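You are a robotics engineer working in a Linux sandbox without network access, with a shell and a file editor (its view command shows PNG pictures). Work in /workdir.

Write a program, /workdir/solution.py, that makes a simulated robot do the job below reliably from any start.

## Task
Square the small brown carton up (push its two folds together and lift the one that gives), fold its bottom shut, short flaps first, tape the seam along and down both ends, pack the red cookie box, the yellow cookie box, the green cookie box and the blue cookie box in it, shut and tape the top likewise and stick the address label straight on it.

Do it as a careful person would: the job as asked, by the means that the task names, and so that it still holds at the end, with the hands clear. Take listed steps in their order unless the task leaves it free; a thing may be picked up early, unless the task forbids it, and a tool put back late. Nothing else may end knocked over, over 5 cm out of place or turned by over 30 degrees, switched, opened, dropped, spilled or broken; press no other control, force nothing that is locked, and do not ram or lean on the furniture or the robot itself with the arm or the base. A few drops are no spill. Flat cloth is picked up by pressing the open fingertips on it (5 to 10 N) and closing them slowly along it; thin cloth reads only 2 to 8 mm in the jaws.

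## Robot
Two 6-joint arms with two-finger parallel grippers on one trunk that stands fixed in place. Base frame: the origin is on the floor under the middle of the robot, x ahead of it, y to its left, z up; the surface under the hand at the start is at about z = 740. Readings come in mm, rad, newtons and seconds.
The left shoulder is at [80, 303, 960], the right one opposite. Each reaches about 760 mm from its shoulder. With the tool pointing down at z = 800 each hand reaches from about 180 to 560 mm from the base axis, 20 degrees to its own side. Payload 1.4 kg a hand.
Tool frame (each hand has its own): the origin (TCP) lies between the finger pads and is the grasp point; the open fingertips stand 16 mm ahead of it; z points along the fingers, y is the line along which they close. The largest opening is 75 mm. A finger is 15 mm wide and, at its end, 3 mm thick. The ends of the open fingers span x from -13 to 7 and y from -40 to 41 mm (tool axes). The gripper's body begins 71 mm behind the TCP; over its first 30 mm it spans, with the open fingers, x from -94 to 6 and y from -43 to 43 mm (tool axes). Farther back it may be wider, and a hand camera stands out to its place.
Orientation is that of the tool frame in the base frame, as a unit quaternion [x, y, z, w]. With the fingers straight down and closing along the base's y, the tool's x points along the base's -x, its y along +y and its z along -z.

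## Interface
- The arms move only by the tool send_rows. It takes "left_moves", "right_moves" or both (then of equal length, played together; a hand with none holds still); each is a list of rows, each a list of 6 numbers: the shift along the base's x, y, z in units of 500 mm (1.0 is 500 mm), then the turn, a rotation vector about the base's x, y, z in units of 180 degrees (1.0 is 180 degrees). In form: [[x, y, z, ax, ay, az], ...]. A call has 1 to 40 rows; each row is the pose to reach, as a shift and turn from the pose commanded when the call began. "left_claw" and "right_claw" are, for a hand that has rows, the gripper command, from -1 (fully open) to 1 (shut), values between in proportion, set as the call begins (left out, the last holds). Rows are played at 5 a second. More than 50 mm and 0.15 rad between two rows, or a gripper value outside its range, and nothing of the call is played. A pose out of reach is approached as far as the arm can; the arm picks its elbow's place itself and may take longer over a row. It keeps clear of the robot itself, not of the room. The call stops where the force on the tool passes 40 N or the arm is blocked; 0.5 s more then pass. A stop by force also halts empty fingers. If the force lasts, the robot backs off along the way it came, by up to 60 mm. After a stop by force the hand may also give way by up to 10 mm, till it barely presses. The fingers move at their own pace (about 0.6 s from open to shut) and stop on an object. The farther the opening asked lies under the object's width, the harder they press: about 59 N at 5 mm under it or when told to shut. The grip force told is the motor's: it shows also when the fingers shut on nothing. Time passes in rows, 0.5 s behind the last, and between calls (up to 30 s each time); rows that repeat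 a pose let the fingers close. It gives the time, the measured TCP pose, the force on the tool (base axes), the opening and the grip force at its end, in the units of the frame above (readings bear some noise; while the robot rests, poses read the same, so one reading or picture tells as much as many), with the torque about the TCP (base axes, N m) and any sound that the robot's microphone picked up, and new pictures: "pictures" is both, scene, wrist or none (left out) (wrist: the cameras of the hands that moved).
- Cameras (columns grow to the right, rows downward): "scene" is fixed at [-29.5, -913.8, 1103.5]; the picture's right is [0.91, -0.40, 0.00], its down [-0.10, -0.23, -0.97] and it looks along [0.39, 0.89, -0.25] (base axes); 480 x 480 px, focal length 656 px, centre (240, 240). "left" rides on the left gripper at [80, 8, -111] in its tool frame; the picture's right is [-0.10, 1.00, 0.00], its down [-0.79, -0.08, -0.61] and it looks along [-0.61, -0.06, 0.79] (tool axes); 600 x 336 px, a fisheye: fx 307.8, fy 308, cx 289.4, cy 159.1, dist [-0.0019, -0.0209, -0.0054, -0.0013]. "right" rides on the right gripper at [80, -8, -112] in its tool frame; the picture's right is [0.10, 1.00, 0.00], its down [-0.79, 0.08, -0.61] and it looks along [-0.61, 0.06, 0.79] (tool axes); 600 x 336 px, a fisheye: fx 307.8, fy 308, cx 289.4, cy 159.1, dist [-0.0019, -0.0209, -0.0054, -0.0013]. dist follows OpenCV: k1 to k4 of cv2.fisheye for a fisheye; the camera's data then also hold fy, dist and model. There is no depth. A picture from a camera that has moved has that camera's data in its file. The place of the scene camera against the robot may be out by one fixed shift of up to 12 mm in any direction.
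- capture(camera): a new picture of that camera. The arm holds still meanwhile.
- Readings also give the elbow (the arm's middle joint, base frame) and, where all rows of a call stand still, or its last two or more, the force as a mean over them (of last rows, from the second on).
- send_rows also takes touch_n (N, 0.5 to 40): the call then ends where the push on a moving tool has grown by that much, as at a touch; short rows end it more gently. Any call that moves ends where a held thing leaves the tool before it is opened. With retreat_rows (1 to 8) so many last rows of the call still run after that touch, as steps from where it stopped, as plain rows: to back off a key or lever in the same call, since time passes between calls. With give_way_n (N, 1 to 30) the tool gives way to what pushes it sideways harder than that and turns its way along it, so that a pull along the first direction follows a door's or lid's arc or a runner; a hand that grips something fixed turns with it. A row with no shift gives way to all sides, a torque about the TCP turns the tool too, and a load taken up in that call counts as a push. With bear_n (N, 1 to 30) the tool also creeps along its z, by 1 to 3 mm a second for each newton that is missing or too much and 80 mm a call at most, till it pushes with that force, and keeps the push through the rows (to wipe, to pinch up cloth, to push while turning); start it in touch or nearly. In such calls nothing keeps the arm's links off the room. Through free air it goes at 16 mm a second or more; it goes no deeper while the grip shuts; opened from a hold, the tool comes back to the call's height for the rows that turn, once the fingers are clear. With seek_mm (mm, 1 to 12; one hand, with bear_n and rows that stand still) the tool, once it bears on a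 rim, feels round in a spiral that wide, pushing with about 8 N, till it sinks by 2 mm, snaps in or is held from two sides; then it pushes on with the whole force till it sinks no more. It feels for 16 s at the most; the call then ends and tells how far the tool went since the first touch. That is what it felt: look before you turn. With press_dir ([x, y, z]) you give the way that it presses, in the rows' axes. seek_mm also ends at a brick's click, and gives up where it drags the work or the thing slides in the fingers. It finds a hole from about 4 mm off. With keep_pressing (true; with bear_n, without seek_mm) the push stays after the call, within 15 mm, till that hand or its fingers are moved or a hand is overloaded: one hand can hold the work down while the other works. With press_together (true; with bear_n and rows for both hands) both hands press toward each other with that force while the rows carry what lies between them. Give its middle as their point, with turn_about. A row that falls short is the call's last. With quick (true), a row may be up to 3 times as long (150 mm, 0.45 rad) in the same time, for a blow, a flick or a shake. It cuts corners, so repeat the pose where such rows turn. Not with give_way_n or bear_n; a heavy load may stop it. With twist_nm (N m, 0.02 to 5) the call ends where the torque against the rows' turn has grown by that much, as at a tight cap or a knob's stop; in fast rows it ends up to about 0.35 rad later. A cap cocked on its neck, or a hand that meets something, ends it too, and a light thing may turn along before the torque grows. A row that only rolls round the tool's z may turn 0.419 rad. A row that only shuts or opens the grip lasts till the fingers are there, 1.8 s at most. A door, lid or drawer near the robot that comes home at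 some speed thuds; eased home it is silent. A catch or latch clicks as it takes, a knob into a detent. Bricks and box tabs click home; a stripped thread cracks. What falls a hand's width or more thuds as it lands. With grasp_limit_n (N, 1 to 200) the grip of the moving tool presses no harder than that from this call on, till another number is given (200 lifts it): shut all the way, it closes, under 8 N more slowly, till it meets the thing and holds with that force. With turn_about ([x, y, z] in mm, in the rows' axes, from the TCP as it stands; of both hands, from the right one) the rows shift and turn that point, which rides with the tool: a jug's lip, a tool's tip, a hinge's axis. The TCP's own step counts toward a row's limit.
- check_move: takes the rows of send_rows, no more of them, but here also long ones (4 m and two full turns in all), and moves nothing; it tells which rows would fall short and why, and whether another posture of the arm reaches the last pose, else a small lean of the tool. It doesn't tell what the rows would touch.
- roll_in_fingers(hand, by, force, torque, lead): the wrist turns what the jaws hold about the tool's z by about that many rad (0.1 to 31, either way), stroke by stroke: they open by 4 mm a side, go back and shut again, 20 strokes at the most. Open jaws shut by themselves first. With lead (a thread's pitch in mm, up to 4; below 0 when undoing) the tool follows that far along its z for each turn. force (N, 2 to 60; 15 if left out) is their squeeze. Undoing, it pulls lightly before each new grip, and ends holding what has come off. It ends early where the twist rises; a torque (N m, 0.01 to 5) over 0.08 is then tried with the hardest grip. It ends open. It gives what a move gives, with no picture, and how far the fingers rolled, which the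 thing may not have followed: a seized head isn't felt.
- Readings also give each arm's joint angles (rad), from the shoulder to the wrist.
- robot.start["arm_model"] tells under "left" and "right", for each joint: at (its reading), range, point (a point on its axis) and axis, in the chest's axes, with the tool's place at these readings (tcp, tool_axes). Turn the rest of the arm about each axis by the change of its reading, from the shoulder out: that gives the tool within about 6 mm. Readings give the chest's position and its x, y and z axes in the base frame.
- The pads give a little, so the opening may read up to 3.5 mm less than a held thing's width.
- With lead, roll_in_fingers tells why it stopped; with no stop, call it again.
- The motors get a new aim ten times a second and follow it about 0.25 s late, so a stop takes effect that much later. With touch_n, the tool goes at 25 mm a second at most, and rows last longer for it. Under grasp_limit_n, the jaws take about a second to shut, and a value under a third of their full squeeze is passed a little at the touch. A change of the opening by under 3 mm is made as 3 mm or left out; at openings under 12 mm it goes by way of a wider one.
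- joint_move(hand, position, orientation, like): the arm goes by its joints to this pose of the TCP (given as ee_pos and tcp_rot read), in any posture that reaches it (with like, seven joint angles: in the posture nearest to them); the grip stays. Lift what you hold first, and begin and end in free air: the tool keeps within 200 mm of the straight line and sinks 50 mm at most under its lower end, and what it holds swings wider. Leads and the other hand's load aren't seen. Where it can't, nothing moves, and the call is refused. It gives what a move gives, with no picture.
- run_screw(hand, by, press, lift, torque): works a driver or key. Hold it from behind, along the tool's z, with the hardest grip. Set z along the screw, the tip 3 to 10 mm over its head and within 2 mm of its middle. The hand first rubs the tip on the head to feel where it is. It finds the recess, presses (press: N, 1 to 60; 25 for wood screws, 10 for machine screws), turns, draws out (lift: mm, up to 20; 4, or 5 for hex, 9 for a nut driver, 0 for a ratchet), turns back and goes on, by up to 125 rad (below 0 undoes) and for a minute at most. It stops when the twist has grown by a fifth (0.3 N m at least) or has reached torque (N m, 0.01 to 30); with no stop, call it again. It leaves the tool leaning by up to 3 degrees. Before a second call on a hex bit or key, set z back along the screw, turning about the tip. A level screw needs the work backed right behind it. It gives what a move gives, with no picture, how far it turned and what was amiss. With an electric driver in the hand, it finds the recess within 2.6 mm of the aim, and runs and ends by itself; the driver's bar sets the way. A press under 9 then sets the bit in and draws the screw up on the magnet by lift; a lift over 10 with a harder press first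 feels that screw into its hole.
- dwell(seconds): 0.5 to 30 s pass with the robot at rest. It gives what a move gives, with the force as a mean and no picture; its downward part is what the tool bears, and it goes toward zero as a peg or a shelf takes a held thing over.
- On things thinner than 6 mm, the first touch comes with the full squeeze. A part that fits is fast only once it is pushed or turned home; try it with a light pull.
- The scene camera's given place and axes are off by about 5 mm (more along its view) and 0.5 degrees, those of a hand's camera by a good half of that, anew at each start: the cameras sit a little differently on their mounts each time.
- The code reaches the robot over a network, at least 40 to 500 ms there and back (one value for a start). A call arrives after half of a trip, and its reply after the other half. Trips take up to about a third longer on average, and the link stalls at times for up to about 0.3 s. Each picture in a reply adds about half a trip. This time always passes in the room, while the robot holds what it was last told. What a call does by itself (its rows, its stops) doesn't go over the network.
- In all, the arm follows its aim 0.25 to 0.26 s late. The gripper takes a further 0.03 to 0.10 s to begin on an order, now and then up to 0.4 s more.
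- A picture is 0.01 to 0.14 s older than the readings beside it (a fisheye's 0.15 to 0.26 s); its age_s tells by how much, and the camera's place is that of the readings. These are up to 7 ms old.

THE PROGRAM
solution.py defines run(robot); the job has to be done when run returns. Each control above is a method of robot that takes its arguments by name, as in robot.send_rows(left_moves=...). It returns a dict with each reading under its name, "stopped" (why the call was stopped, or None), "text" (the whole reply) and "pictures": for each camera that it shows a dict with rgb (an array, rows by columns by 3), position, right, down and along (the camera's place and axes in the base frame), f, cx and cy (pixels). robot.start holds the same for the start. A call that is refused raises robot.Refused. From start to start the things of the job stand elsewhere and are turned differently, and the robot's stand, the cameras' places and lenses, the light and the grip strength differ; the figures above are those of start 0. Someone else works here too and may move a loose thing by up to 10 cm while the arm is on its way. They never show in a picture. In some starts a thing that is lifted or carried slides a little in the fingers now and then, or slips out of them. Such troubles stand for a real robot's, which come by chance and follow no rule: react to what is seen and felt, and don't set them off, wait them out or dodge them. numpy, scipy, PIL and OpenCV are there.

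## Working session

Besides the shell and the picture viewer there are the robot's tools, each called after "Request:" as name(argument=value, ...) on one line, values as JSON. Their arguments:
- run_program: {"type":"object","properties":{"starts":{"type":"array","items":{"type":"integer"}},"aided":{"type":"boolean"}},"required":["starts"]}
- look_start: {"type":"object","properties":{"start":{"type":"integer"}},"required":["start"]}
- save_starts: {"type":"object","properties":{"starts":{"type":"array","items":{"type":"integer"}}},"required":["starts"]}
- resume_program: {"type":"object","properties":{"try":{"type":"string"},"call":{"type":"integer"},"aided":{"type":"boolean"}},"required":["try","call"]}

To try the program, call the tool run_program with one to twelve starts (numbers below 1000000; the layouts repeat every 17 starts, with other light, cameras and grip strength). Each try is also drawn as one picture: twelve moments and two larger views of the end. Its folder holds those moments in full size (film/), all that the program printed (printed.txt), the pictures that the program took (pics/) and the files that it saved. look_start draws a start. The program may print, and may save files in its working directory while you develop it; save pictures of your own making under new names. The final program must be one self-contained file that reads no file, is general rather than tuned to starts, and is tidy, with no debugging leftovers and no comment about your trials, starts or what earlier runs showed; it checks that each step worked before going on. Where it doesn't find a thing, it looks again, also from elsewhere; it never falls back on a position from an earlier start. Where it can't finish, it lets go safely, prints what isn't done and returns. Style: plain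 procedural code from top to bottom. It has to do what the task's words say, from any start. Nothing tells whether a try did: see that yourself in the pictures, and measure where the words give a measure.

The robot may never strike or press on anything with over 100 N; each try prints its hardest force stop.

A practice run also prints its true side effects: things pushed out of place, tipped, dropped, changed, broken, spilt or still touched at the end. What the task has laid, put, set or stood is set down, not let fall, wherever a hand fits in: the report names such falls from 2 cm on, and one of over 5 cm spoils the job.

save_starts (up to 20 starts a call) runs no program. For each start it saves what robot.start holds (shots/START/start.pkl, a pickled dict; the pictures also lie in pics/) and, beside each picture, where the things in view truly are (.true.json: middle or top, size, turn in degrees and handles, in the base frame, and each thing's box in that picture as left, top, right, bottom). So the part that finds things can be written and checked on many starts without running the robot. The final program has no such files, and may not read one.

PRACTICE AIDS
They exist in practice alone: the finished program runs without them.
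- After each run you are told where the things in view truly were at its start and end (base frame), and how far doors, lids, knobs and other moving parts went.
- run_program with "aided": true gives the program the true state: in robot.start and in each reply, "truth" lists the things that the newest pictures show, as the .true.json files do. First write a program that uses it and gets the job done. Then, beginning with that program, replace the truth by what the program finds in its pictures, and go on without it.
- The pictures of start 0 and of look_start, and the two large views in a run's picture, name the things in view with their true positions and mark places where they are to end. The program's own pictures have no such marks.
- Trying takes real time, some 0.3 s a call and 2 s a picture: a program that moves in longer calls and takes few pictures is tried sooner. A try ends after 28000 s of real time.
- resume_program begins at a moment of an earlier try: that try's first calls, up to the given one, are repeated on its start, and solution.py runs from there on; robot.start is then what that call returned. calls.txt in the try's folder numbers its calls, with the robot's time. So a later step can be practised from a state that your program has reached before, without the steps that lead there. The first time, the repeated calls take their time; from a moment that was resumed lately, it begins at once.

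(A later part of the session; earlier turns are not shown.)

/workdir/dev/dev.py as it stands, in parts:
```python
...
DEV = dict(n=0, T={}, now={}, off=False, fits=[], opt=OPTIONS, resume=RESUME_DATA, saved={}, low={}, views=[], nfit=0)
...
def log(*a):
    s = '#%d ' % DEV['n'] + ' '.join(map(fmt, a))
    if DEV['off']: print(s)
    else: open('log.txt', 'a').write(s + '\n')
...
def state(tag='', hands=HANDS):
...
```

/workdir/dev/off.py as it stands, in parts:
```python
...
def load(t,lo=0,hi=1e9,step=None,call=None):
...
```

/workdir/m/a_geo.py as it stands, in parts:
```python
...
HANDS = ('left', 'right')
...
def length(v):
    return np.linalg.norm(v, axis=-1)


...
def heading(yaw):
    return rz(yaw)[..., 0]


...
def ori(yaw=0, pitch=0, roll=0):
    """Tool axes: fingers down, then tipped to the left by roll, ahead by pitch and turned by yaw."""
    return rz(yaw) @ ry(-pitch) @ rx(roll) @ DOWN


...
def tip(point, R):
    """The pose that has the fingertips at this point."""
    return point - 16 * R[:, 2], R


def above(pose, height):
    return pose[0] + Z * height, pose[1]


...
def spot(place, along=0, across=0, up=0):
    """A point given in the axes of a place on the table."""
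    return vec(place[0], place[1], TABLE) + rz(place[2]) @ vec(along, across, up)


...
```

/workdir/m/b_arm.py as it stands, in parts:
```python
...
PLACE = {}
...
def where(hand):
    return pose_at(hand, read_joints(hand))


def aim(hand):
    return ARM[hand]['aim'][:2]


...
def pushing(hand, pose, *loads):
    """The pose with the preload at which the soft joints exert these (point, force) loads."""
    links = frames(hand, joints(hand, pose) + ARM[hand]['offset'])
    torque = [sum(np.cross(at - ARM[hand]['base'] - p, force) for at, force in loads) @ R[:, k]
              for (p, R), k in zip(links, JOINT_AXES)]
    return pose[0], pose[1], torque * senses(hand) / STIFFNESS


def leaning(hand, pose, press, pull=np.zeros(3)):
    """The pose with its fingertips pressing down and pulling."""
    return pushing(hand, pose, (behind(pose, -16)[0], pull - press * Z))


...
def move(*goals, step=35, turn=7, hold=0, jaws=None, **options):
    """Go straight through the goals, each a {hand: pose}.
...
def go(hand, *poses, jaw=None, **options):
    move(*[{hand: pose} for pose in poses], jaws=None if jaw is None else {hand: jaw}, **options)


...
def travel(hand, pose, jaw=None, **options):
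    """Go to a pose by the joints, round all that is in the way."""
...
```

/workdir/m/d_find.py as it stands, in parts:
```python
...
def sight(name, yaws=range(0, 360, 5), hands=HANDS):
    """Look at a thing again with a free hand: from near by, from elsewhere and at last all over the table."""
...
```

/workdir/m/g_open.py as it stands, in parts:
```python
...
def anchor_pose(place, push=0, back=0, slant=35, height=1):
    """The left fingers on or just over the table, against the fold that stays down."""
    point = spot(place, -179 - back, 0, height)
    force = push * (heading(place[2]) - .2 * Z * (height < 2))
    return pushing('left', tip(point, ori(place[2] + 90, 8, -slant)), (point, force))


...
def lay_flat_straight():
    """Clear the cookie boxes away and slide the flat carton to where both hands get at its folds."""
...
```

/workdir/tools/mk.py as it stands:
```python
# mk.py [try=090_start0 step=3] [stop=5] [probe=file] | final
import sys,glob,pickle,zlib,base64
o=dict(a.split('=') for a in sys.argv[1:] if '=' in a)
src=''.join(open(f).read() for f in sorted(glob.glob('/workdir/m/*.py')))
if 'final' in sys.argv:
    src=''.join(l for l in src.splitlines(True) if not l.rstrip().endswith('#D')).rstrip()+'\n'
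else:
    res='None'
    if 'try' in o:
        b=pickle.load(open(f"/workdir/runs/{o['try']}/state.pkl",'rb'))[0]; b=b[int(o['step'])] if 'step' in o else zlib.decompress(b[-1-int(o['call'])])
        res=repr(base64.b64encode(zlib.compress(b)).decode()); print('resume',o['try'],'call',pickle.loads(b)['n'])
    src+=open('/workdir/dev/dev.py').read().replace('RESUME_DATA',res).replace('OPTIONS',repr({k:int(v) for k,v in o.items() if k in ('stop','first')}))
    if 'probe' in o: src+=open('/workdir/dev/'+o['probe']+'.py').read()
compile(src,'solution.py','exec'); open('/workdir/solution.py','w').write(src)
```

```bash
cd /workdir; sed -n 18,203p m/a_geo.py | grep -v '^$'
```

```text
TABLE = 740.
X, Y, Z = np.eye(3)
DOWN = np.diag([-1., 1, -1])
# ---------------------------------------------------------------- geometry
def vec(*values):
    return np.array(values, float)
def length(v):
    return np.linalg.norm(v, axis=-1)
def unit(v):
    return v / length(v)[..., None]
def wrap(angle, period=360):
    return (angle + period / 2) % period - period / 2
def spin(axis, radians):
    """Rotation matrices about one coordinate axis."""
    i, j = (axis + 1) % 3, (axis + 2) % 3
    R = np.zeros(np.shape(radians) + (3, 3))
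    R[..., axis, axis] = 1
    R[..., i, i] = R[..., j, j] = np.cos(radians)
    R[..., j, i] = np.sin(radians)
    R[..., i, j] = -R[..., j, i]
    return R
def rx(angle):
    return spin(0, np.radians(angle))
def ry(angle):
    return spin(1, np.radians(angle))
def rz(angle):
    return spin(2, np.radians(angle))
def heading(yaw):
    return rz(yaw)[..., 0]
def yaw_of(v):
    return np.degrees(np.arctan2(v[1], v[0]))
def rotvec(R):
    return Rotation.from_matrix(R).as_rotvec()
def rotation(v):
    return Rotation.from_rotvec(v).as_matrix()
def ori(yaw=0, pitch=0, roll=0):
    """Tool axes: fingers down, then tipped to the left by roll, ahead by pitch and turned by yaw."""
    return rz(yaw) @ ry(-pitch) @ rx(roll) @ DOWN
def axes(z, x):
    z = unit(z)
    x = unit(x - z * (x @ z))
    return np.c_[x, np.cross(z, x), z]
def tip(point, R):
    """The pose that has the fingertips at this point."""
    return point - 16 * R[:, 2], R
def above(pose, height):
    return pose[0] + Z * height, pose[1]
def behind(pose, distance):
    return pose[0] - pose[1][:, 2] * distance, pose[1]
def spot(place, along=0, across=0, up=0):
    """A point given in the axes of a place on the table."""
    return vec(place[0], place[1], TABLE) + rz(place[2]) @ vec(along, across, up)
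def block(place, centre, size):
    return spot(place, *centre), rz(place[2]), vec(*size) / 2
def box_distance(points, box):
    d = np.abs((points - box[0]) @ box[1]) - box[2]
    return length(np.maximum(d, 0)) + np.minimum(d.max(-1), 0)
def between(a, b, s):
    """The pose, with its joint preload, at the fraction s of the way from a to b."""
    return a[0] + (b[0] - a[0]) * s, rotation(rotvec(b[1] @ a[1].T) * s) @ a[1], a[2] + (b[2] - a[2]) * s
# ---------------------------------------------------------------- arm model
LOW = np.radians([-148, -42, 28, -88, 2, -118])
HIGH = np.radians([173, 118, 175, 88, 178, 118])
PARKED = np.radians([10, -25, 90, 55, 90, 0])
JOINT_AXES = (2, 1, 1, 1, 2, 0)
JOINT_ZERO = np.radians([0, 0, 90, 0, 90, 0])
LINKS = np.array([(20, 0, 0), (0, 0, 264), (245, 0, 60), (74, 0, 0), (35.3, 0, 0), (131, 0, -44)])
STIFFNESS = vec(80, 80, 80, 10, 10, 10) * 1000
FRICTION = np.radians([.25, .6, .55, .4, .45, .35])
FINGER = np.array([(16, 2.5, -7), (4, 3.5, -15), (-8, 5, -25), (-18, 9, -35), (-36, 17, -55), (-52, 25, -97),
                   (-65, 25, -97)])
def shoulder(hand):
    return vec(60, 300 * SIDE[hand], 960)
def senses(hand):
    return vec(-SIDE[hand], 1, 1, 1, SIDE[hand], -SIDE[hand])
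def frames(hand, q):
    """Poses of the six links and, last, of the tool; q may hold many sets of joint angles."""
    angles = (q - JOINT_ZERO) * senses(hand)
    p, R, out = shoulder(hand), np.eye(3), []
    for k in range(6):
        R = R @ spin(JOINT_AXES[k], angles[..., k])
        out.append((p, R))
        p = p + R @ LINKS[k]
    return out + [(p, R @ ry(90))]
def solve(hand, p, R):
    """Joint angles for a tool pose; beyond its reach the arm comes out stretched, outside its limits."""
    w = p - 166.3 * R[:, 2] - 44 * R[:, 0] - shoulder(hand)
    swing = np.arctan2(w[1], w[0])
    R = spin(2, -swing) @ R
    yaw, pitch = np.arcsin(np.clip(R[1, 2], -1, 1)), np.arctan2(-R[2, 2], R[0, 2])
    r, z = np.hypot(w[0], w[1]) - 20 - 74 * np.cos(pitch), w[2] + 74 * np.sin(pitch)
    upper, fore = length(LINKS[1:3])
    elbow = np.arccos(np.clip((r * r + z * z - upper ** 2 - fore ** 2) / (2 * upper * fore), -1, 1))
    q2 = np.arctan2(r, z) - np.arctan2(fore * np.sin(elbow), upper + fore * np.cos(elbow))
    q3 = elbow + np.arctan2(60, 245) - np.pi / 2
    rest = (spin(1, pitch) @ spin(2, yaw)).T @ R
    angles = vec(swing, q2, q3, wrap(pitch - q2 - q3, 2 * np.pi), yaw, np.arctan2(rest[2, 1], rest[1, 1]))
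    return angles * senses(hand) + JOINT_ZERO
def finger_points(opening, side):
    return np.array([(x, side * (opening / 2 + y), z) for z, thick, back in FINGER for x in (back, 7) for y in (0, thick)])
def hand_balls(opening):
    """Balls (x, y, z, radius) that fill the gripper and its camera, in the tool's axes."""
    balls = [(x, side * (opening + thick) / 2, z, thick / 2) for z, thick, back in FINGER[:-1] for side in (1, -1)
             for x in np.linspace(back + thick / 2, 7 - thick / 2, 2 + int(-back / 40))]
    balls += [(x, y, -77, 13) for x in (-85, -58, -32, -5) for y in (-31, 0, 31)]
    balls += [(-44, 0, z, 31) for z in (-110, -135, -160, -185)]
    return np.array(balls + [(-84, 0, -105, 14), (15, 0, -125, 8), (50, 0, -125, 8), (90, 0, -124, 23)])
def carried(pose, balls):
    """Balls given in a pose's axes, in the base frame."""
    centres = pose[0][..., None, :] + balls[:, :3] @ np.swapaxes(pose[1], -1, -2)
    return np.concatenate([centres, np.broadcast_to(balls[:, 3:], centres.shape[:-1] + (1,))], -1)
def arm_balls(links):
    """Balls that fill the upper arm, and those that fill the forearm and wrist."""
    upper = carried(links[1], np.array([(0, 0, z, 45) for z in (0, 55, 110, 165, 215, 264)]))
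    fore = carried(links[2], np.array([(x, 0, 60, 40) for x in (50, 100, 150, 200, 245)]))
    wrist = carried(links[3], np.array([(40, 0, 40, 36), (74, 0, 60, 38)]))
    return upper, np.concatenate([fore, wrist], -2)
def ball_gap(a, b):
    gaps = length(a[..., :, None, :3] - b[..., None, :, :3]) - a[..., :, None, 3] - b[..., None, :, 3]
    return gaps.min((-1, -2))
```

```bash
cd /workdir; cat > dev/p.py <<'E'
def probe():
    def lift(place, angle, push, press, back, roll, w):
        sin, cos = np.sin(np.radians(angle)), np.cos(np.radians(angle))
        point = spot(place, 25 + 150 * cos - 2 + back, 0, max(150 * sin - 7, 1))
        R = ori(place[2] + 90, 8, roll)
        return pushing('right', tip(point + w / 2 * R[:, 1], R), (point, -heading(place[2]) * push - Z * press))
    def th():
        T = DEV['now']; return [T[k]['now'] if k != 'c back wall' else 180 - T[k]['now'] for k in ('c left wall', 'c right wall', 'c back wall') if k in T][0]
    for slant, roll, w, ang in ((35,30,28,7),(12,30,28,7),(12,15,60,7),(12,15,75,0),(4,12,75,4),(22,20,50,7),(35,15,60,7),(35,30,28,7)):
        place = PLACE['flat']
        def poses(angle, push=0, press=0, back=0):
            return {'left': anchor_pose(place, push, back, slant), 'right': lift(place, angle, push, press, back, roll, w)}
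        for hand, width in zip(HANDS, (0, w)):
            travel(hand, above(poses(0, back=15)[hand], 35), jaw=width)
        move(poses(0, back=15), poses(0, 3, 1), poses(0, 7, 2), step=6, hold=1)
        o = []
        for push in (7, 10, 13, 16, 19):
            move(poses(ang, push), step=6, hold=1)
            o.append((push, round(th(), 1)))
            if th() > 4: break
        state((slant, roll, w, ang, o))
        move(poses(0, 2), poses(0, back=15), step=10)
        move({hand: above(aim(hand), 60) for hand in HANDS})
        p = tip(spot(place, 0, 0, 11), ori(0, 10))
        go('right', above(p, 50), leaning('right', p, 6), hold=2, jaw=0); go('right', above(p, 50))
        log('after', th())
        sight('flat', place[2] + np.arange(-20, 21, 4))
E
python3 tools/mk.py try=128_start20 call=117 stop=2 probe=p
```

```text
resume 128_start20 call 117
```

Request:
resume_program(try="128_start20", call=117, aided=true)

```text
start 20: the program ran to its end; ended at 312 s after 41 calls; force stops 1, the hardest at 40 N; side effects: none; picture: runs/129_start20/film.png
truly, at the start (base frame, mm): small brown carton middle [326.0, 75.0, 741.0], turned -86.0 degrees; red cookie box middle [322.0, 368.0, 759.0], turned -81.0 degrees; small brown carton inside top [281.0, 72.0, 818.0], turned -86.0 degrees; yellow cookie box middle [338.0, 258.0, 759.0], turned -169.0 degrees; green cookie box middle [434.0, 375.0, 759.0], turned -44.0 degrees; blue cookie box middle [499.0, 221.0, 759.0], turned -153.0 degrees; address label middle [442.0, -398.0, 815.0], turned -86.0 degrees; small brown carton back bottom flap middle [248.0, -80.0, 750.0], turned to 0.0 degrees (shut 90.0, open 0.0); small brown carton back wall middle [336.0, -75.0, 750.0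], turned to 178.0 degrees (shut 90.0, open 0.0); small brown carton front bottom flap middle [238.0, 69.0, 741.0], turned to 0.0 degrees (shut 90.0, open 0.0); small brown carton left bottom flap middle [240.0, 95.0, 748.0], turned to 0.0 degrees (shut 90.0, open 0.0); small brown carton left wall middle [324.0, 100.0, 748.0], turned to 2.0 degrees (shut 90.0, open 0.0); small brown carton back top flap middle [423.0, -69.0, 750.0], turned to 0.0 degrees (shut 90.0, open 0.0); small brown carton front top flap middle [414.0, 81.0, 741.0], turned to 0.0 degrees (shut 90.0, open 0.0); small brown carton left top flap middle [409.0, 106.0, 748.0], turned to 0.0 degrees (shut 90.0, open 0.0); red tape gun middle [358.0, -280.0, 769.0], turned 14.0 degrees
truly, at the end (base frame, mm): small brown carton middle [396.0, 140.0, 741.0], turned -89.0 degrees; red cookie box middle [322.0, 368.0, 759.0], turned -81.0 degrees; small brown carton inside top [351.0, 139.0, 818.0], turned -89.0 degrees; yellow cookie box middle [497.0, 415.0, 759.0], turned -80.0 degrees; green cookie box middle [411.0, 431.0, 759.0], turned 79.0 degrees; blue cookie box middle [325.0, 508.0, 759.0], turned -62.0 degrees; address label middle [442.0, -398.0, 815.0], turned -86.0 degrees; small brown carton back wall middle [398.0, -10.0, 750.0], turned to 178.0 degrees (shut 90.0, open 0.0); small brown carton back bottom flap middle [310.0, -11.0, 750.0], turned to 0.0 degrees (shut 90.0, open 0.0); small brown carton left wall middle [395.0, 165.0, 748.0], turned to 2.0 degrees (shut 90.0, open 0.0); small brown carton front bottom flap middle [308.0, 139.0, 742.0], turned to 0.0 degrees (shut 90.0, open 0.0); small brown carton back top flap middle [485.0, -9.0, 750.0], turned to 0.0 degrees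 (shut 90.0, open 0.0); small brown carton front top flap middle [484.0, 141.0, 742.0], turned to 0.1 degrees (shut 90.0, open 0.0); small brown carton left bottom flap middle [311.0, 164.0, 748.0], turned to 0.0 degrees (shut 90.0, open 0.0); small brown carton left top flap middle [480.0, 166.0, 748.0], turned to 0.0 degrees (shut 90.0, open 0.0); carton leaflet middle [679.0, 13.0, 873.0], turned -86.0 degrees
truly, parts that move: small brown carton back bottom flap turns from 90 (shut) to 0 (open) degrees: 0 at the start, 0 to 0 on the way, 0 at the end; small brown carton back wall turns from 90 (shut) to 0 (open) degrees: 178 at the start, 178 to 178 on the way, 178 at the end; small brown carton front bottom flap turns from 90 (shut) to 0 (open) degrees: 0 at the start, 0 to 0 on the way, 0 at the end; small brown carton left bottom flap turns from 90 (shut) to 0 (open) degrees: 0 at the start, 0 to 0 on the way, 0 at the end; small brown carton left wall turns from 90 (shut) to 0 (open) degrees: 2 at the start, 2 to 2 on the way, 2 at the end; small brown carton back top flap turns from 90 (shut) to 0 (open) degrees: 0 at the start, 0 to 0 on the way, 0 at the end; small brown carton front top flap turns from 90 (shut) to 0 (open) degrees: 0 at the start, 0 to 0.1 on the way, 0.1 at the end; small brown carton left top flap turns from 90 (shut) to 0 (open) degrees: 0 at the start, 0 to 0 on the way, 0 at the end
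OK to 2 # 117
FAIL 2 # 158 a move was stopped (stopped in row 9 (right hand): the force on the tool passed its limit at 40 N (t
```

```bash
cd /workdir; cut -c1-190 runs/129_start20/log.txt
```

```text
#125 (35, 30, 28, 7, [(7, 2.0), (10, 2.0), (13, 2.0), (16, 2.0), (19, 2.0)]) l d[-6 -7 3] F[-1 19 5] w0 r d[3 8 4] F[1 -18 -2] w29 th2
#129 after 2.0
#132 flat [398.4 62.6 -90.1] 0.99 miss [-4.6 -0.4 -0.1]
#140 (12, 30, 28, 7, [(7, 2.0), (10, 2.0), (13, 2.0), (16, 2.0), (19, 2.0)]) l d[-5 -7 -1] F[0 19 5] w0 r d[0 8 3] F[0 -19 -1] w29 t1 th2
#144 after 2.0
#147 flat [393.6 62.9 -89.5] 0.98 miss [-4.4 -1.1 0.5]
#155 (12, 15, 60, 7, [(7, 2.0), (10, 2.0), (13, 2.0), (16, 2.0), (19, 2.0)]) l d[-6 -6 -2] F[0 20 5] w0 r d[2 9 3] F[0 -19 -1] w61 t1 th2
#158 ! stopped in row 9 (right hand): the force on the tool passed its limit at 40 N (the readings are from after the stop); the commanded pose is now the measured one
#158 FAIL a move was stopped (stopped in row 9 (right hand): the force on the tool passed its limit at 40 N (the readings are from after the stop); the commanded pose is now the measured one
```

```bash
cd /workdir; cat > /tmp/a.py <<'E'
exec(open('/workdir/dev/off.py').read())
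load('128_start20',0,0)
for k,v in DEV['T'].items():
    if 'wall' in k or k=='c': print(k,{a:b for a,b in v.items() if a!='name'})
load('128_start18',0,0,step=3)
for k,v in DEV['T'].items():
    if 'wall' in k or k=='c': print(k,{a:b for a,b in v.items() if a!='name'})
E
W=250 tools/o
```

```text
c {'centre': [419.0, 58.0, 741.0], 'size': [200.0, 100.0, 3.0], 'yaw': -88.0, 'tilt': 0, 'foot_top_z': [740.0, 743.0]}
c back wall {'centre': [419.0, 51.0, 895.0], 'moves': 'turns', 'axis': [-1.0, -0.03, 0.0], 'pivot': [422.0, -49.0, 893.0], 'now': 92.6, 'shut_open': [90.0, 0.0]}
c left wall {'centre': [416.0, 156.0, 818.0], 'moves': 'turns', 'axis': [-1.0, -0.03, 0.0], 'pivot': [416.0, 151.0, 893.0], 'now': 87.4, 'shut_open': [90.0, 0.0]}
c right wall {'centre': [422.0, -47.0, 818.0], 'moves': 'turns', 'axis': [-1.0, -0.03, 0.0], 'pivot': [421.0, -42.0, 743.0], 'now': 87.4, 'shut_open': [90.0, 0.0]}
```

```bash
cd /workdir; cat > dev/p.py <<'E'
def probe():
    def lift(place, z, push, press, back, roll, w):
        point = spot(place, 174 + back, 0, z)
        R = ori(place[2] + 90, 4, roll)
        return pushing('right', tip(point + w / 2 * R[:, 1], R), (point, -heading(place[2]) * push - Z * press))
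    def th():
        T = DEV['now']; return [T[k]['now'] if k != 'c back wall' else 180 - T[k]['now'] for k in ('c left wall', 'c right wall', 'c back wall') if k in T][0]
    for slant, roll0, roll, w, z in ((35,7,20,28,7),(35,11,11,75,1),(50,30,30,28,1),(26,30,30,28,1),(35,10,10,28,5),(45,7,20,28,7),(26,7,20,28,7),(35,45,45,20,1)):
        place = PLACE['flat']
        def poses(z, push=0, press=0, back=0, roll=roll0):
            return {'left': anchor_pose(place, push, back, slant), 'right': lift(place, z, push, press, back, roll, w)}
        for hand, width in zip(HANDS, (0, w)):
            travel(hand, above(poses(z, back=12)[hand], 35), jaw=width)
        move(poses(z, back=12), poses(z, 0, 1.5, 12), poses(z, 3, 1.5), poses(z, 7, 1.5), step=6, hold=1)
        o = []
        for push in (7, 11, 15, 19, 23, 27):
            move(poses(z + 10, push, roll=roll), step=6, hold=1)
            o.append((push, round(th(), 1)))
            if th() > 4 or length(where('left')[0] - aim('left')[0]) > 30: break
        state((slant, roll0, roll, w, z, o[-2:]))
        move(poses(z + 6, 2, roll=roll), poses(z + 6, back=15, roll=roll), step=10)
        move({hand: above(aim(hand), 60) for hand in HANDS})
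        if th() > 2.2:
            log('after', th())
            p = tip(spot(place, 0, 0, 11), ori(0, 10))
            go('right', above(p, 50), jaw=0); go('right', p, leaning('right', p, 4), hold=2, step=5); go('right', above(p, 50))
        lay_flat_straight()
E
python3 tools/mk.py try=128_start20 call=117 stop=2 probe=p
```

```text
resume 128_start20 call 117
```

Request:
resume_program(try="128_start20", call=117, aided=true)

```text
start 20: the program ran to its end; ended at 454 s after 114 calls; force stops 0; side effects: none; picture: runs/130_start20/film.png
truly, at the start (base frame, mm): small brown carton middle [326.0, 75.0, 741.0], turned -86.0 degrees; red cookie box middle [322.0, 368.0, 759.0], turned -81.0 degrees; small brown carton inside top [281.0, 72.0, 818.0], turned -86.0 degrees; yellow cookie box middle [338.0, 258.0, 759.0], turned -169.0 degrees; green cookie box middle [434.0, 375.0, 759.0], turned -44.0 degrees; blue cookie box middle [499.0, 221.0, 759.0], turned -153.0 degrees; address label middle [442.0, -398.0, 815.0], turned -86.0 degrees; small brown carton back bottom flap middle [248.0, -80.0, 750.0], turned to 0.0 degrees (shut 90.0, open 0.0); small brown carton back wall middle [336.0, -75.0, 750.0], turned to 178.0 degrees (shut 90.0, open 0.0); small brown carton front bottom flap middle [238.0, 69.0, 741.0], turned to 0.0 degrees (shut 90.0, open 0.0); small brown carton left bottom flap middle [240.0, 95.0, 748.0], turned to 0.0 degrees (shut 90.0, open 0.0); small brown carton left wall middle [324.0, 100.0, 748.0], turned to 2.0 degrees (shut 90.0, open 0.0); small brown carton back top flap middle [423.0, -69.0, 750.0], turned to 0.0 degrees (shut 90.0, open 0.0); small brown carton front top flap middle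 [414.0, 81.0, 741.0], turned to 0.0 degrees (shut 90.0, open 0.0); small brown carton left top flap middle [409.0, 106.0, 748.0], turned to 0.0 degrees (shut 90.0, open 0.0); red tape gun middle [358.0, -280.0, 769.0], turned 14.0 degrees
truly, at the end (base frame, mm): red cookie box middle [322.0, 368.0, 759.0], turned -81.0 degrees; small brown carton inside top [368.0, 149.0, 818.0], turned -92.0 degrees; yellow cookie box middle [497.0, 415.0, 759.0], turned -80.0 degrees; green cookie box middle [411.0, 431.0, 759.0], turned 79.0 degrees; blue cookie box middle [325.0, 508.0, 759.0], turned -62.0 degrees; address label middle [442.0, -398.0, 815.0], turned -86.0 degrees; small brown carton left bottom flap middle [329.0, 175.0, 748.0], turned to -0.3 degrees (shut 90.0, open 0.0); small brown carton front bottom flap middle [325.0, 150.0, 742.0], turned to 0.6 degrees (shut 90.0, open 0.0); small brown carton left wall middle [414.0, 173.0, 748.0], turned to 2.0 degrees (shut 90.0, open 0.0); small brown carton back bottom flap middle [321.0, 0.0, 750.0], turned to 0.3 degrees (shut 90.0, open 0.0); small brown carton left top flap middle [498.0, 170.0, 747.0], turned to 0.2 degrees (shut 90.0, open 0.0); small brown carton back wall middle [408.0, -2.0, 750.0], turned to 178.0 degrees (shut 90.0, open 0.0); small brown carton front top flap middle [501.0, 145.0, 742.0], turned to 0.0 degrees (shut 90.0, open 0.0); small brown carton back top flap middle [496.0, -5.0, 750.0], turned to 0.4 degrees (shut 90.0, open 0.0); small brown carton right top flap middle [492.0, -30.0, 744.0], turned to -0.0 degrees (shut 90.0, open 0.0); carton leaflet middle [679.0, 13.0, 873.0], turned -86.0 degrees
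truly, parts that move: small brown carton back bottom flap turns from 90 (shut) to 0 (open) degrees: 0 at the start, 0 to 0.3 on the way, 0.3 at the end; small brown carton back wall turns from 90 (shut) to 0 (open) degrees: 178 at the start, 173.6 to 178 on the way, 178 at the end; small brown carton front bottom flap turns from 90 (shut) to 0 (open) degrees: 0 at the start, 0 to 1.1 on the way, 0.6 at the end; small brown carton left bottom flap turns from 90 (shut) to 0 (open) degrees: 0 at the start, -0.7 to 0 on the way, -0.3 at the end; small brown carton left wall turns from 90 (shut) to 0 (open) degrees: 2 at the start, 2 to 6.4 on the way, 2 at the end; small brown carton back top flap turns from 90 (shut) to 0 (open) degrees: 0 at the start, 0 to 0.4 on the way, 0.4 at the end; small brown carton front top flap turns from 90 (shut) to 0 (open) degrees: 0 at the start, 0 to 0.2 on the way, 0 at the end; small brown carton left top flap turns from 90 (shut) to 0 (open) degrees: 0 at the start, 0 to 0.3 on the way, 0.2 at the end
OK to 2 # 117
```

```bash
cd /workdir; grep -v ' flat ' runs/130_start20/log.txt | cut -c1-190 
```

```text
#122 (35, 7, 20, 28, 7, [(7, 2.0), (11, 5.5)]) l d[-7 -7 0] F[-1 11 1] w0 r d[0 5 0] F[-2 -12 1] w29 th6
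#134 (35, 11, 11, 75, 1, [(15, 2.0), (19, 5.8)]) l d[-8 -7 0] F[-1 19 3] w0 r d[2 10 2] F[0 -20 0] w75 th6
#145 (50, 30, 30, 28, 1, [(11, 2.0), (15, 5.7)]) l d[-5 -6 1] F[-1 12 2] w0 r d[2 8 2] F[1 -13 0] w29 t0 th6
#154 slid l d[7 14 -5] F[-2 1 3] w0 r d[5 0 -1] F[-2 -3 4] w0 t0 th2
#162 slid l d[-11 8 -5] F[2 2 6] w0 r d[-8 -8 -3] F[4 0 6] w0 th2
#173 (26, 30, 30, 28, 1, [(15, 2.0), (19, 4.5)]) l d[-10 -6 0] F[0 19 6] w0 r d[2 9 2] F[0 -19 0] w29 th4
#183 (35, 10, 10, 28, 5, [(7, 2.0), (11, 5.5)]) l d[-8 -5 -1] F[0 14 5] w0 r d[0 8 -1] F[0 -11 -1] w29 th6
#193 (45, 7, 20, 28, 7, [(7, 2.1), (11, 6.1)]) l d[-7 -5 0] F[0 12 4] w0 r d[0 7 1] F[0 -12 1] w29 t1 th6
#203 (26, 7, 20, 28, 7, [(7, 2.0), (11, 6.4)]) l d[-8 -5 0] F[-1 10 2] w0 r d[2 8 2] F[-2 -12 0] w29 t0 th6
#217 (35, 45, 45, 20, 1, [(23, 2.0), (27, 2.0)]) l d[-15 -15 0] F[-2 25 3] w0 r d[23 21 26] F[2 -22 2] w21 th2
#219 ! stopped in row 2 (right hand): the held thing left the tool; the commanded pose is now the measured one
#227 slid l d[0 14 -5] F[2 0 3] w0 r d[-9 -2 -3] F[-1 -3 7] w0 t0 th2
```

```bash
cd /workdir && wc -l m/*.py && cat m/g_open.py
```

```text
  203 m/a_geo.py
  264 m/b_arm.py
  222 m/c_eye.py
  201 m/d_find.py
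   57 m/e_pose.py
  156 m/f_cookie.py
  156 m/g_open.py
  176 m/h_flaps.py
  342 m/i_tape.py
   89 m/j_pack.py
   95 m/k_label.py
   32 m/z_run.py
 1993 total
# ---------------------------------------------------------------- squaring the carton up

def work_x():
    """How far ahead the carton is worked on: as far as the leaflet leaves room."""
    edge = np.array([vec(125, y, TABLE) for y in range(-180, 260, 40)])
    return max([x for x in range(380, 421, 5) if box_distance(edge + X * x, SOLID['leaflet'][0]).min() > 22] + [375])


def anchor_pose(place, push=0, back=0, slant=35, height=1):
    """The left fingers on or just over the table, against the fold that stays down."""
    point = spot(place, -179 - back, 0, height)
    force = push * (heading(place[2]) - .2 * Z * (height < 2))
    return pushing('left', tip(point, ori(place[2] + 90, 8, -slant)), (point, force))


def lifter_pose(place, angle, push=0, press=0, back=0):
    """The right fingers round the fold that gives, with the short wall raised by this angle."""
    sin, cos = np.sin(np.radians(angle)), np.cos(np.radians(angle))
    point = spot(place, 25 + 150 * cos + max(-2, (3 - 11 * cos) / max(sin, .3)) + back, 0, max(150 * sin - 5, 1))
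    R = ori(place[2] + 90, np.interp(angle, (10, 50), (8, 12)), 30)
    return pushing('right', tip(point + 14 * R[:, 1], R), (point, -heading(place[2]) * push - Z * press))


def slide_flat(goal):
    """One stroke toward the goal, with the fingertips of both hands pressed on the flat carton."""
    start = PLACE['flat']
    turn = np.clip(wrap(goal[2] - start[2]), -50, 50)

    def point(hand, s, height):
        return spot((*(start + (goal - start) * s)[:2], turn * (s - .5)), np.interp(start[0], (260, 400), (55, -15)),
                    95 * SIDE[hand], height)

    def poses(s, height, press=0, pull=0):
        both = {}
        for hand in HANDS:
            at = point(hand, s, height)
            R = ori(turn * (s - .5), np.interp(at[0], (300, 500), (-5, 35)), -10 * SIDE[hand])
            both[hand] = pushing(hand, tip(at, R), (at, pull * unit(point(hand, s + .01, height) - at) - press * Z))
        return both

    for hand in HANDS:
        travel(hand, poses(0, 45)[hand], jaw=0)
    move(poses(0, 12, 6), step=12, hold=1)
    move(*[poses(s, 12, 6, 3) for s in np.linspace(0, 1, 6)], step=12, turn=4, hold=2)
    state('slid')  #D
    move(poses(1, 12, 4), poses(1, 70))
    put('flat', (*goal[:2], start[2] + turn))


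def opening_place():
    """A place for the flat carton at which the right hand is clear of the tape gun."""
    places = [vec(work_x(), y, -90) for y in range(0, 121, 10)]
    ignore = COOKIES + ('flat', 'table', 'arm')
    return next((place for place in places if fits('right', [lifter_pose(place, 0, back=25)], 28, ignore, 6)), places[-1])


def lay_flat_straight():
    """Clear the cookie boxes away and slide the flat carton to where both hands get at its folds."""
    goal = opening_place()
    make_room([block((410, 0, 0), (0, 0, 0), (280, 520, 100)), block(goal, (0, 0, 0), (360, 260, 100)),
               block(goal, (-220, 15, 0), (100, 130, 100))])
    for _ in range(8):
        place = sight('flat', PLACE['flat'][2] + np.arange(-60, 61, 4))
        if length((place - goal)[:2] * (1.5, 1)) < 18 and abs(wrap(place[2] - goal[2])) < 6:
            return
        slide_flat(goal)
    raise RuntimeError('the flat carton could not be laid straight')


def lying_carton(x):
    """Boxes of the open tube; x is the place of the flat carton and the angle of its short walls."""
    lean = heading(x[2]) * np.cos(np.radians(x[3])) + Z * np.sin(np.radians(x[3]))
    ends = [(spot(x, u, 0, 3) + 75 * lean, rz(x[2]) @ ry(-x[3]), vec(75, 122, 1.5)) for u in (-176.5, 26.5)]
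    return ends + [(spot(x, -75, 0, z) + up * lean, rz(x[2]), vec(100, 125, 1.5)) for z, up in ((1.5, 0), (4.5, 150))]


def crack_open(slant, most):
    """Push the folds together and lift the one that gives; where the carton stays shut, lay it down again."""
    place = PLACE['flat']

    def poses(angle, push=0, press=0, back=0):
        return {'left': anchor_pose(place, push, back, slant), 'right': lifter_pose(place, angle, push, press, back)}

    for hand, width in zip(HANDS, (0, 28)):
        travel(hand, above(poses(0, back=15)[hand], 35), jaw=width)
    move(poses(0, back=15), poses(0, 3, 1), poses(0, 9, 2), step=6, hold=1)
    for angle, push, press in ((7, 9, 0), (7, 17, 0), (7, most, 0), (14, 15, 1), (22, 9, 1.5), (35, 7, 2), (48, 5, 2.5)):
        move(poses(angle, push, press), step=6, hold=1)
        state((angle, push))  #D
    lag = [where(hand)[0] - aim(hand)[0] for hand in HANDS]
    if (lag[1] - lag[0]) @ heading(place[2]) < 6:
        return True
    move(poses(25, 5), poses(0, 2), poses(0, back=15), step=10)
    move({hand: above(aim(hand), 60) for hand in HANDS})
    return False


def bend_past_square():
    """Swing the opened carton on beyond square and let it spring back; True if it stays a tube."""
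    start, end = PLACE['flat'], vec(work_x(), -20, -90)
    for share, height, angle, push, press in ((0, 3, 65, 4, 3), (.1, 6, 80, 3, 3), (1, 7, 85, 2.5, 3), (1, 7, 96, 2.5, 8)):
        place = start + (end - start) * share
        move({'left': anchor_pose(place, push + share, height=height), 'right': lifter_pose(place, angle, push, press)}, step=10, hold=1)
        state(angle)  #D
    go('left', above(anchor_pose(place, back=50), 70), above(anchor_pose(place, back=90), 170))
    go('right', *[lifter_pose(place, angle, 1, press) for angle, press in ((108, 7), (120, 6), (130, 6), (139, 6))], step=10, hold=14)
    state(139)  #D
    go('right', *[lifter_pose(place, angle) for angle in (135, 120, 105, 92)], above(lifter_pose(place, 88, back=40), 30), step=10)
    state('off')  #D
    SOLID['flat'] = lying_carton((*place, 85))
    views = look_from('right', spot(place, -60, -60, 80), vec(-190, -150, 230))
    x, share = max((fit(views, 'brown', lying_carton, (*spot(place, -slid)[:2], place[2], angle), vec(10, 10, 5, 10), lambda x: around('flat'))
                    for slid in (0, 20, 40) for angle in (84, 72)), key=lambda found: found[1])
    log('tube', x, share, miss('flat', x))  #D
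    if share < SURE or x[3] < 65:
        return False
    PLACE['flat'], SOLID['flat'], CARTON['angle'] = x[:3], lying_carton(x), x[3]
    return True


def square_up():
    for slant, most in ((35, 24), (42, 26), (35, 27), (48, 27), (38, 28), (42, 28)):
        lay_flat_straight()
        if crack_open(slant, most) and bend_past_square():
            return
    raise RuntimeError('the flat carton did not open')


def stand_on_its_top():
    """Take the tube by its upper bottom flap, swing it upright in the air and set it down bottom up."""
    place, angle = PLACE['flat'], np.radians(CARTON['angle'])
    start = spot(place, 150 * np.cos(angle) - 45, -98, 5 + 150 * np.sin(angle))
    tipped = start + heading(place[2] + 90) * 70 + Z * 85
    CARTON.update(rim=175, folds=[0, 0, 0, 0])
    goal = vec(388, -15, -90)
    end = hinge_of(goal, FAR, -30)

    def pose(point, lean=57, share=0):
        return pinch('right', point + (end - tipped) * (share, share, 0), (place[2] + 90) * (1 - share), lean, 38, 0)

    travel('right', behind(pose(start + 4 * Z), 58), jaw=70)
    go('right', pose(start + 4 * Z), step=15, hold=1)
    go('right', pose(start + 20 * Z + 8 * X), pose(tipped), jaw=13, step=15)
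    if not .4 < grip('right', 0) < 10:
        raise RuntimeError('the fingers missed the flap')
    state('pinched')  #D
    del SOLID['flat']
    go('right', *[pose(tipped + Z * up, lean, share) for up, lean, share in ((30, 57, 0), (55, 38, .3), (50, 20, .7), (18, 4, 1))],
       step=20, turn=5, hold=1)
    state('turned')  #D
    go('right', pinch('right', end, 0, 0, 38, 44), step=8, hold=1)
    state('down')  #D
    shift('right', Z * (where('right')[0] - aim('right')[0] - 6))
    set_carton(goal)
```

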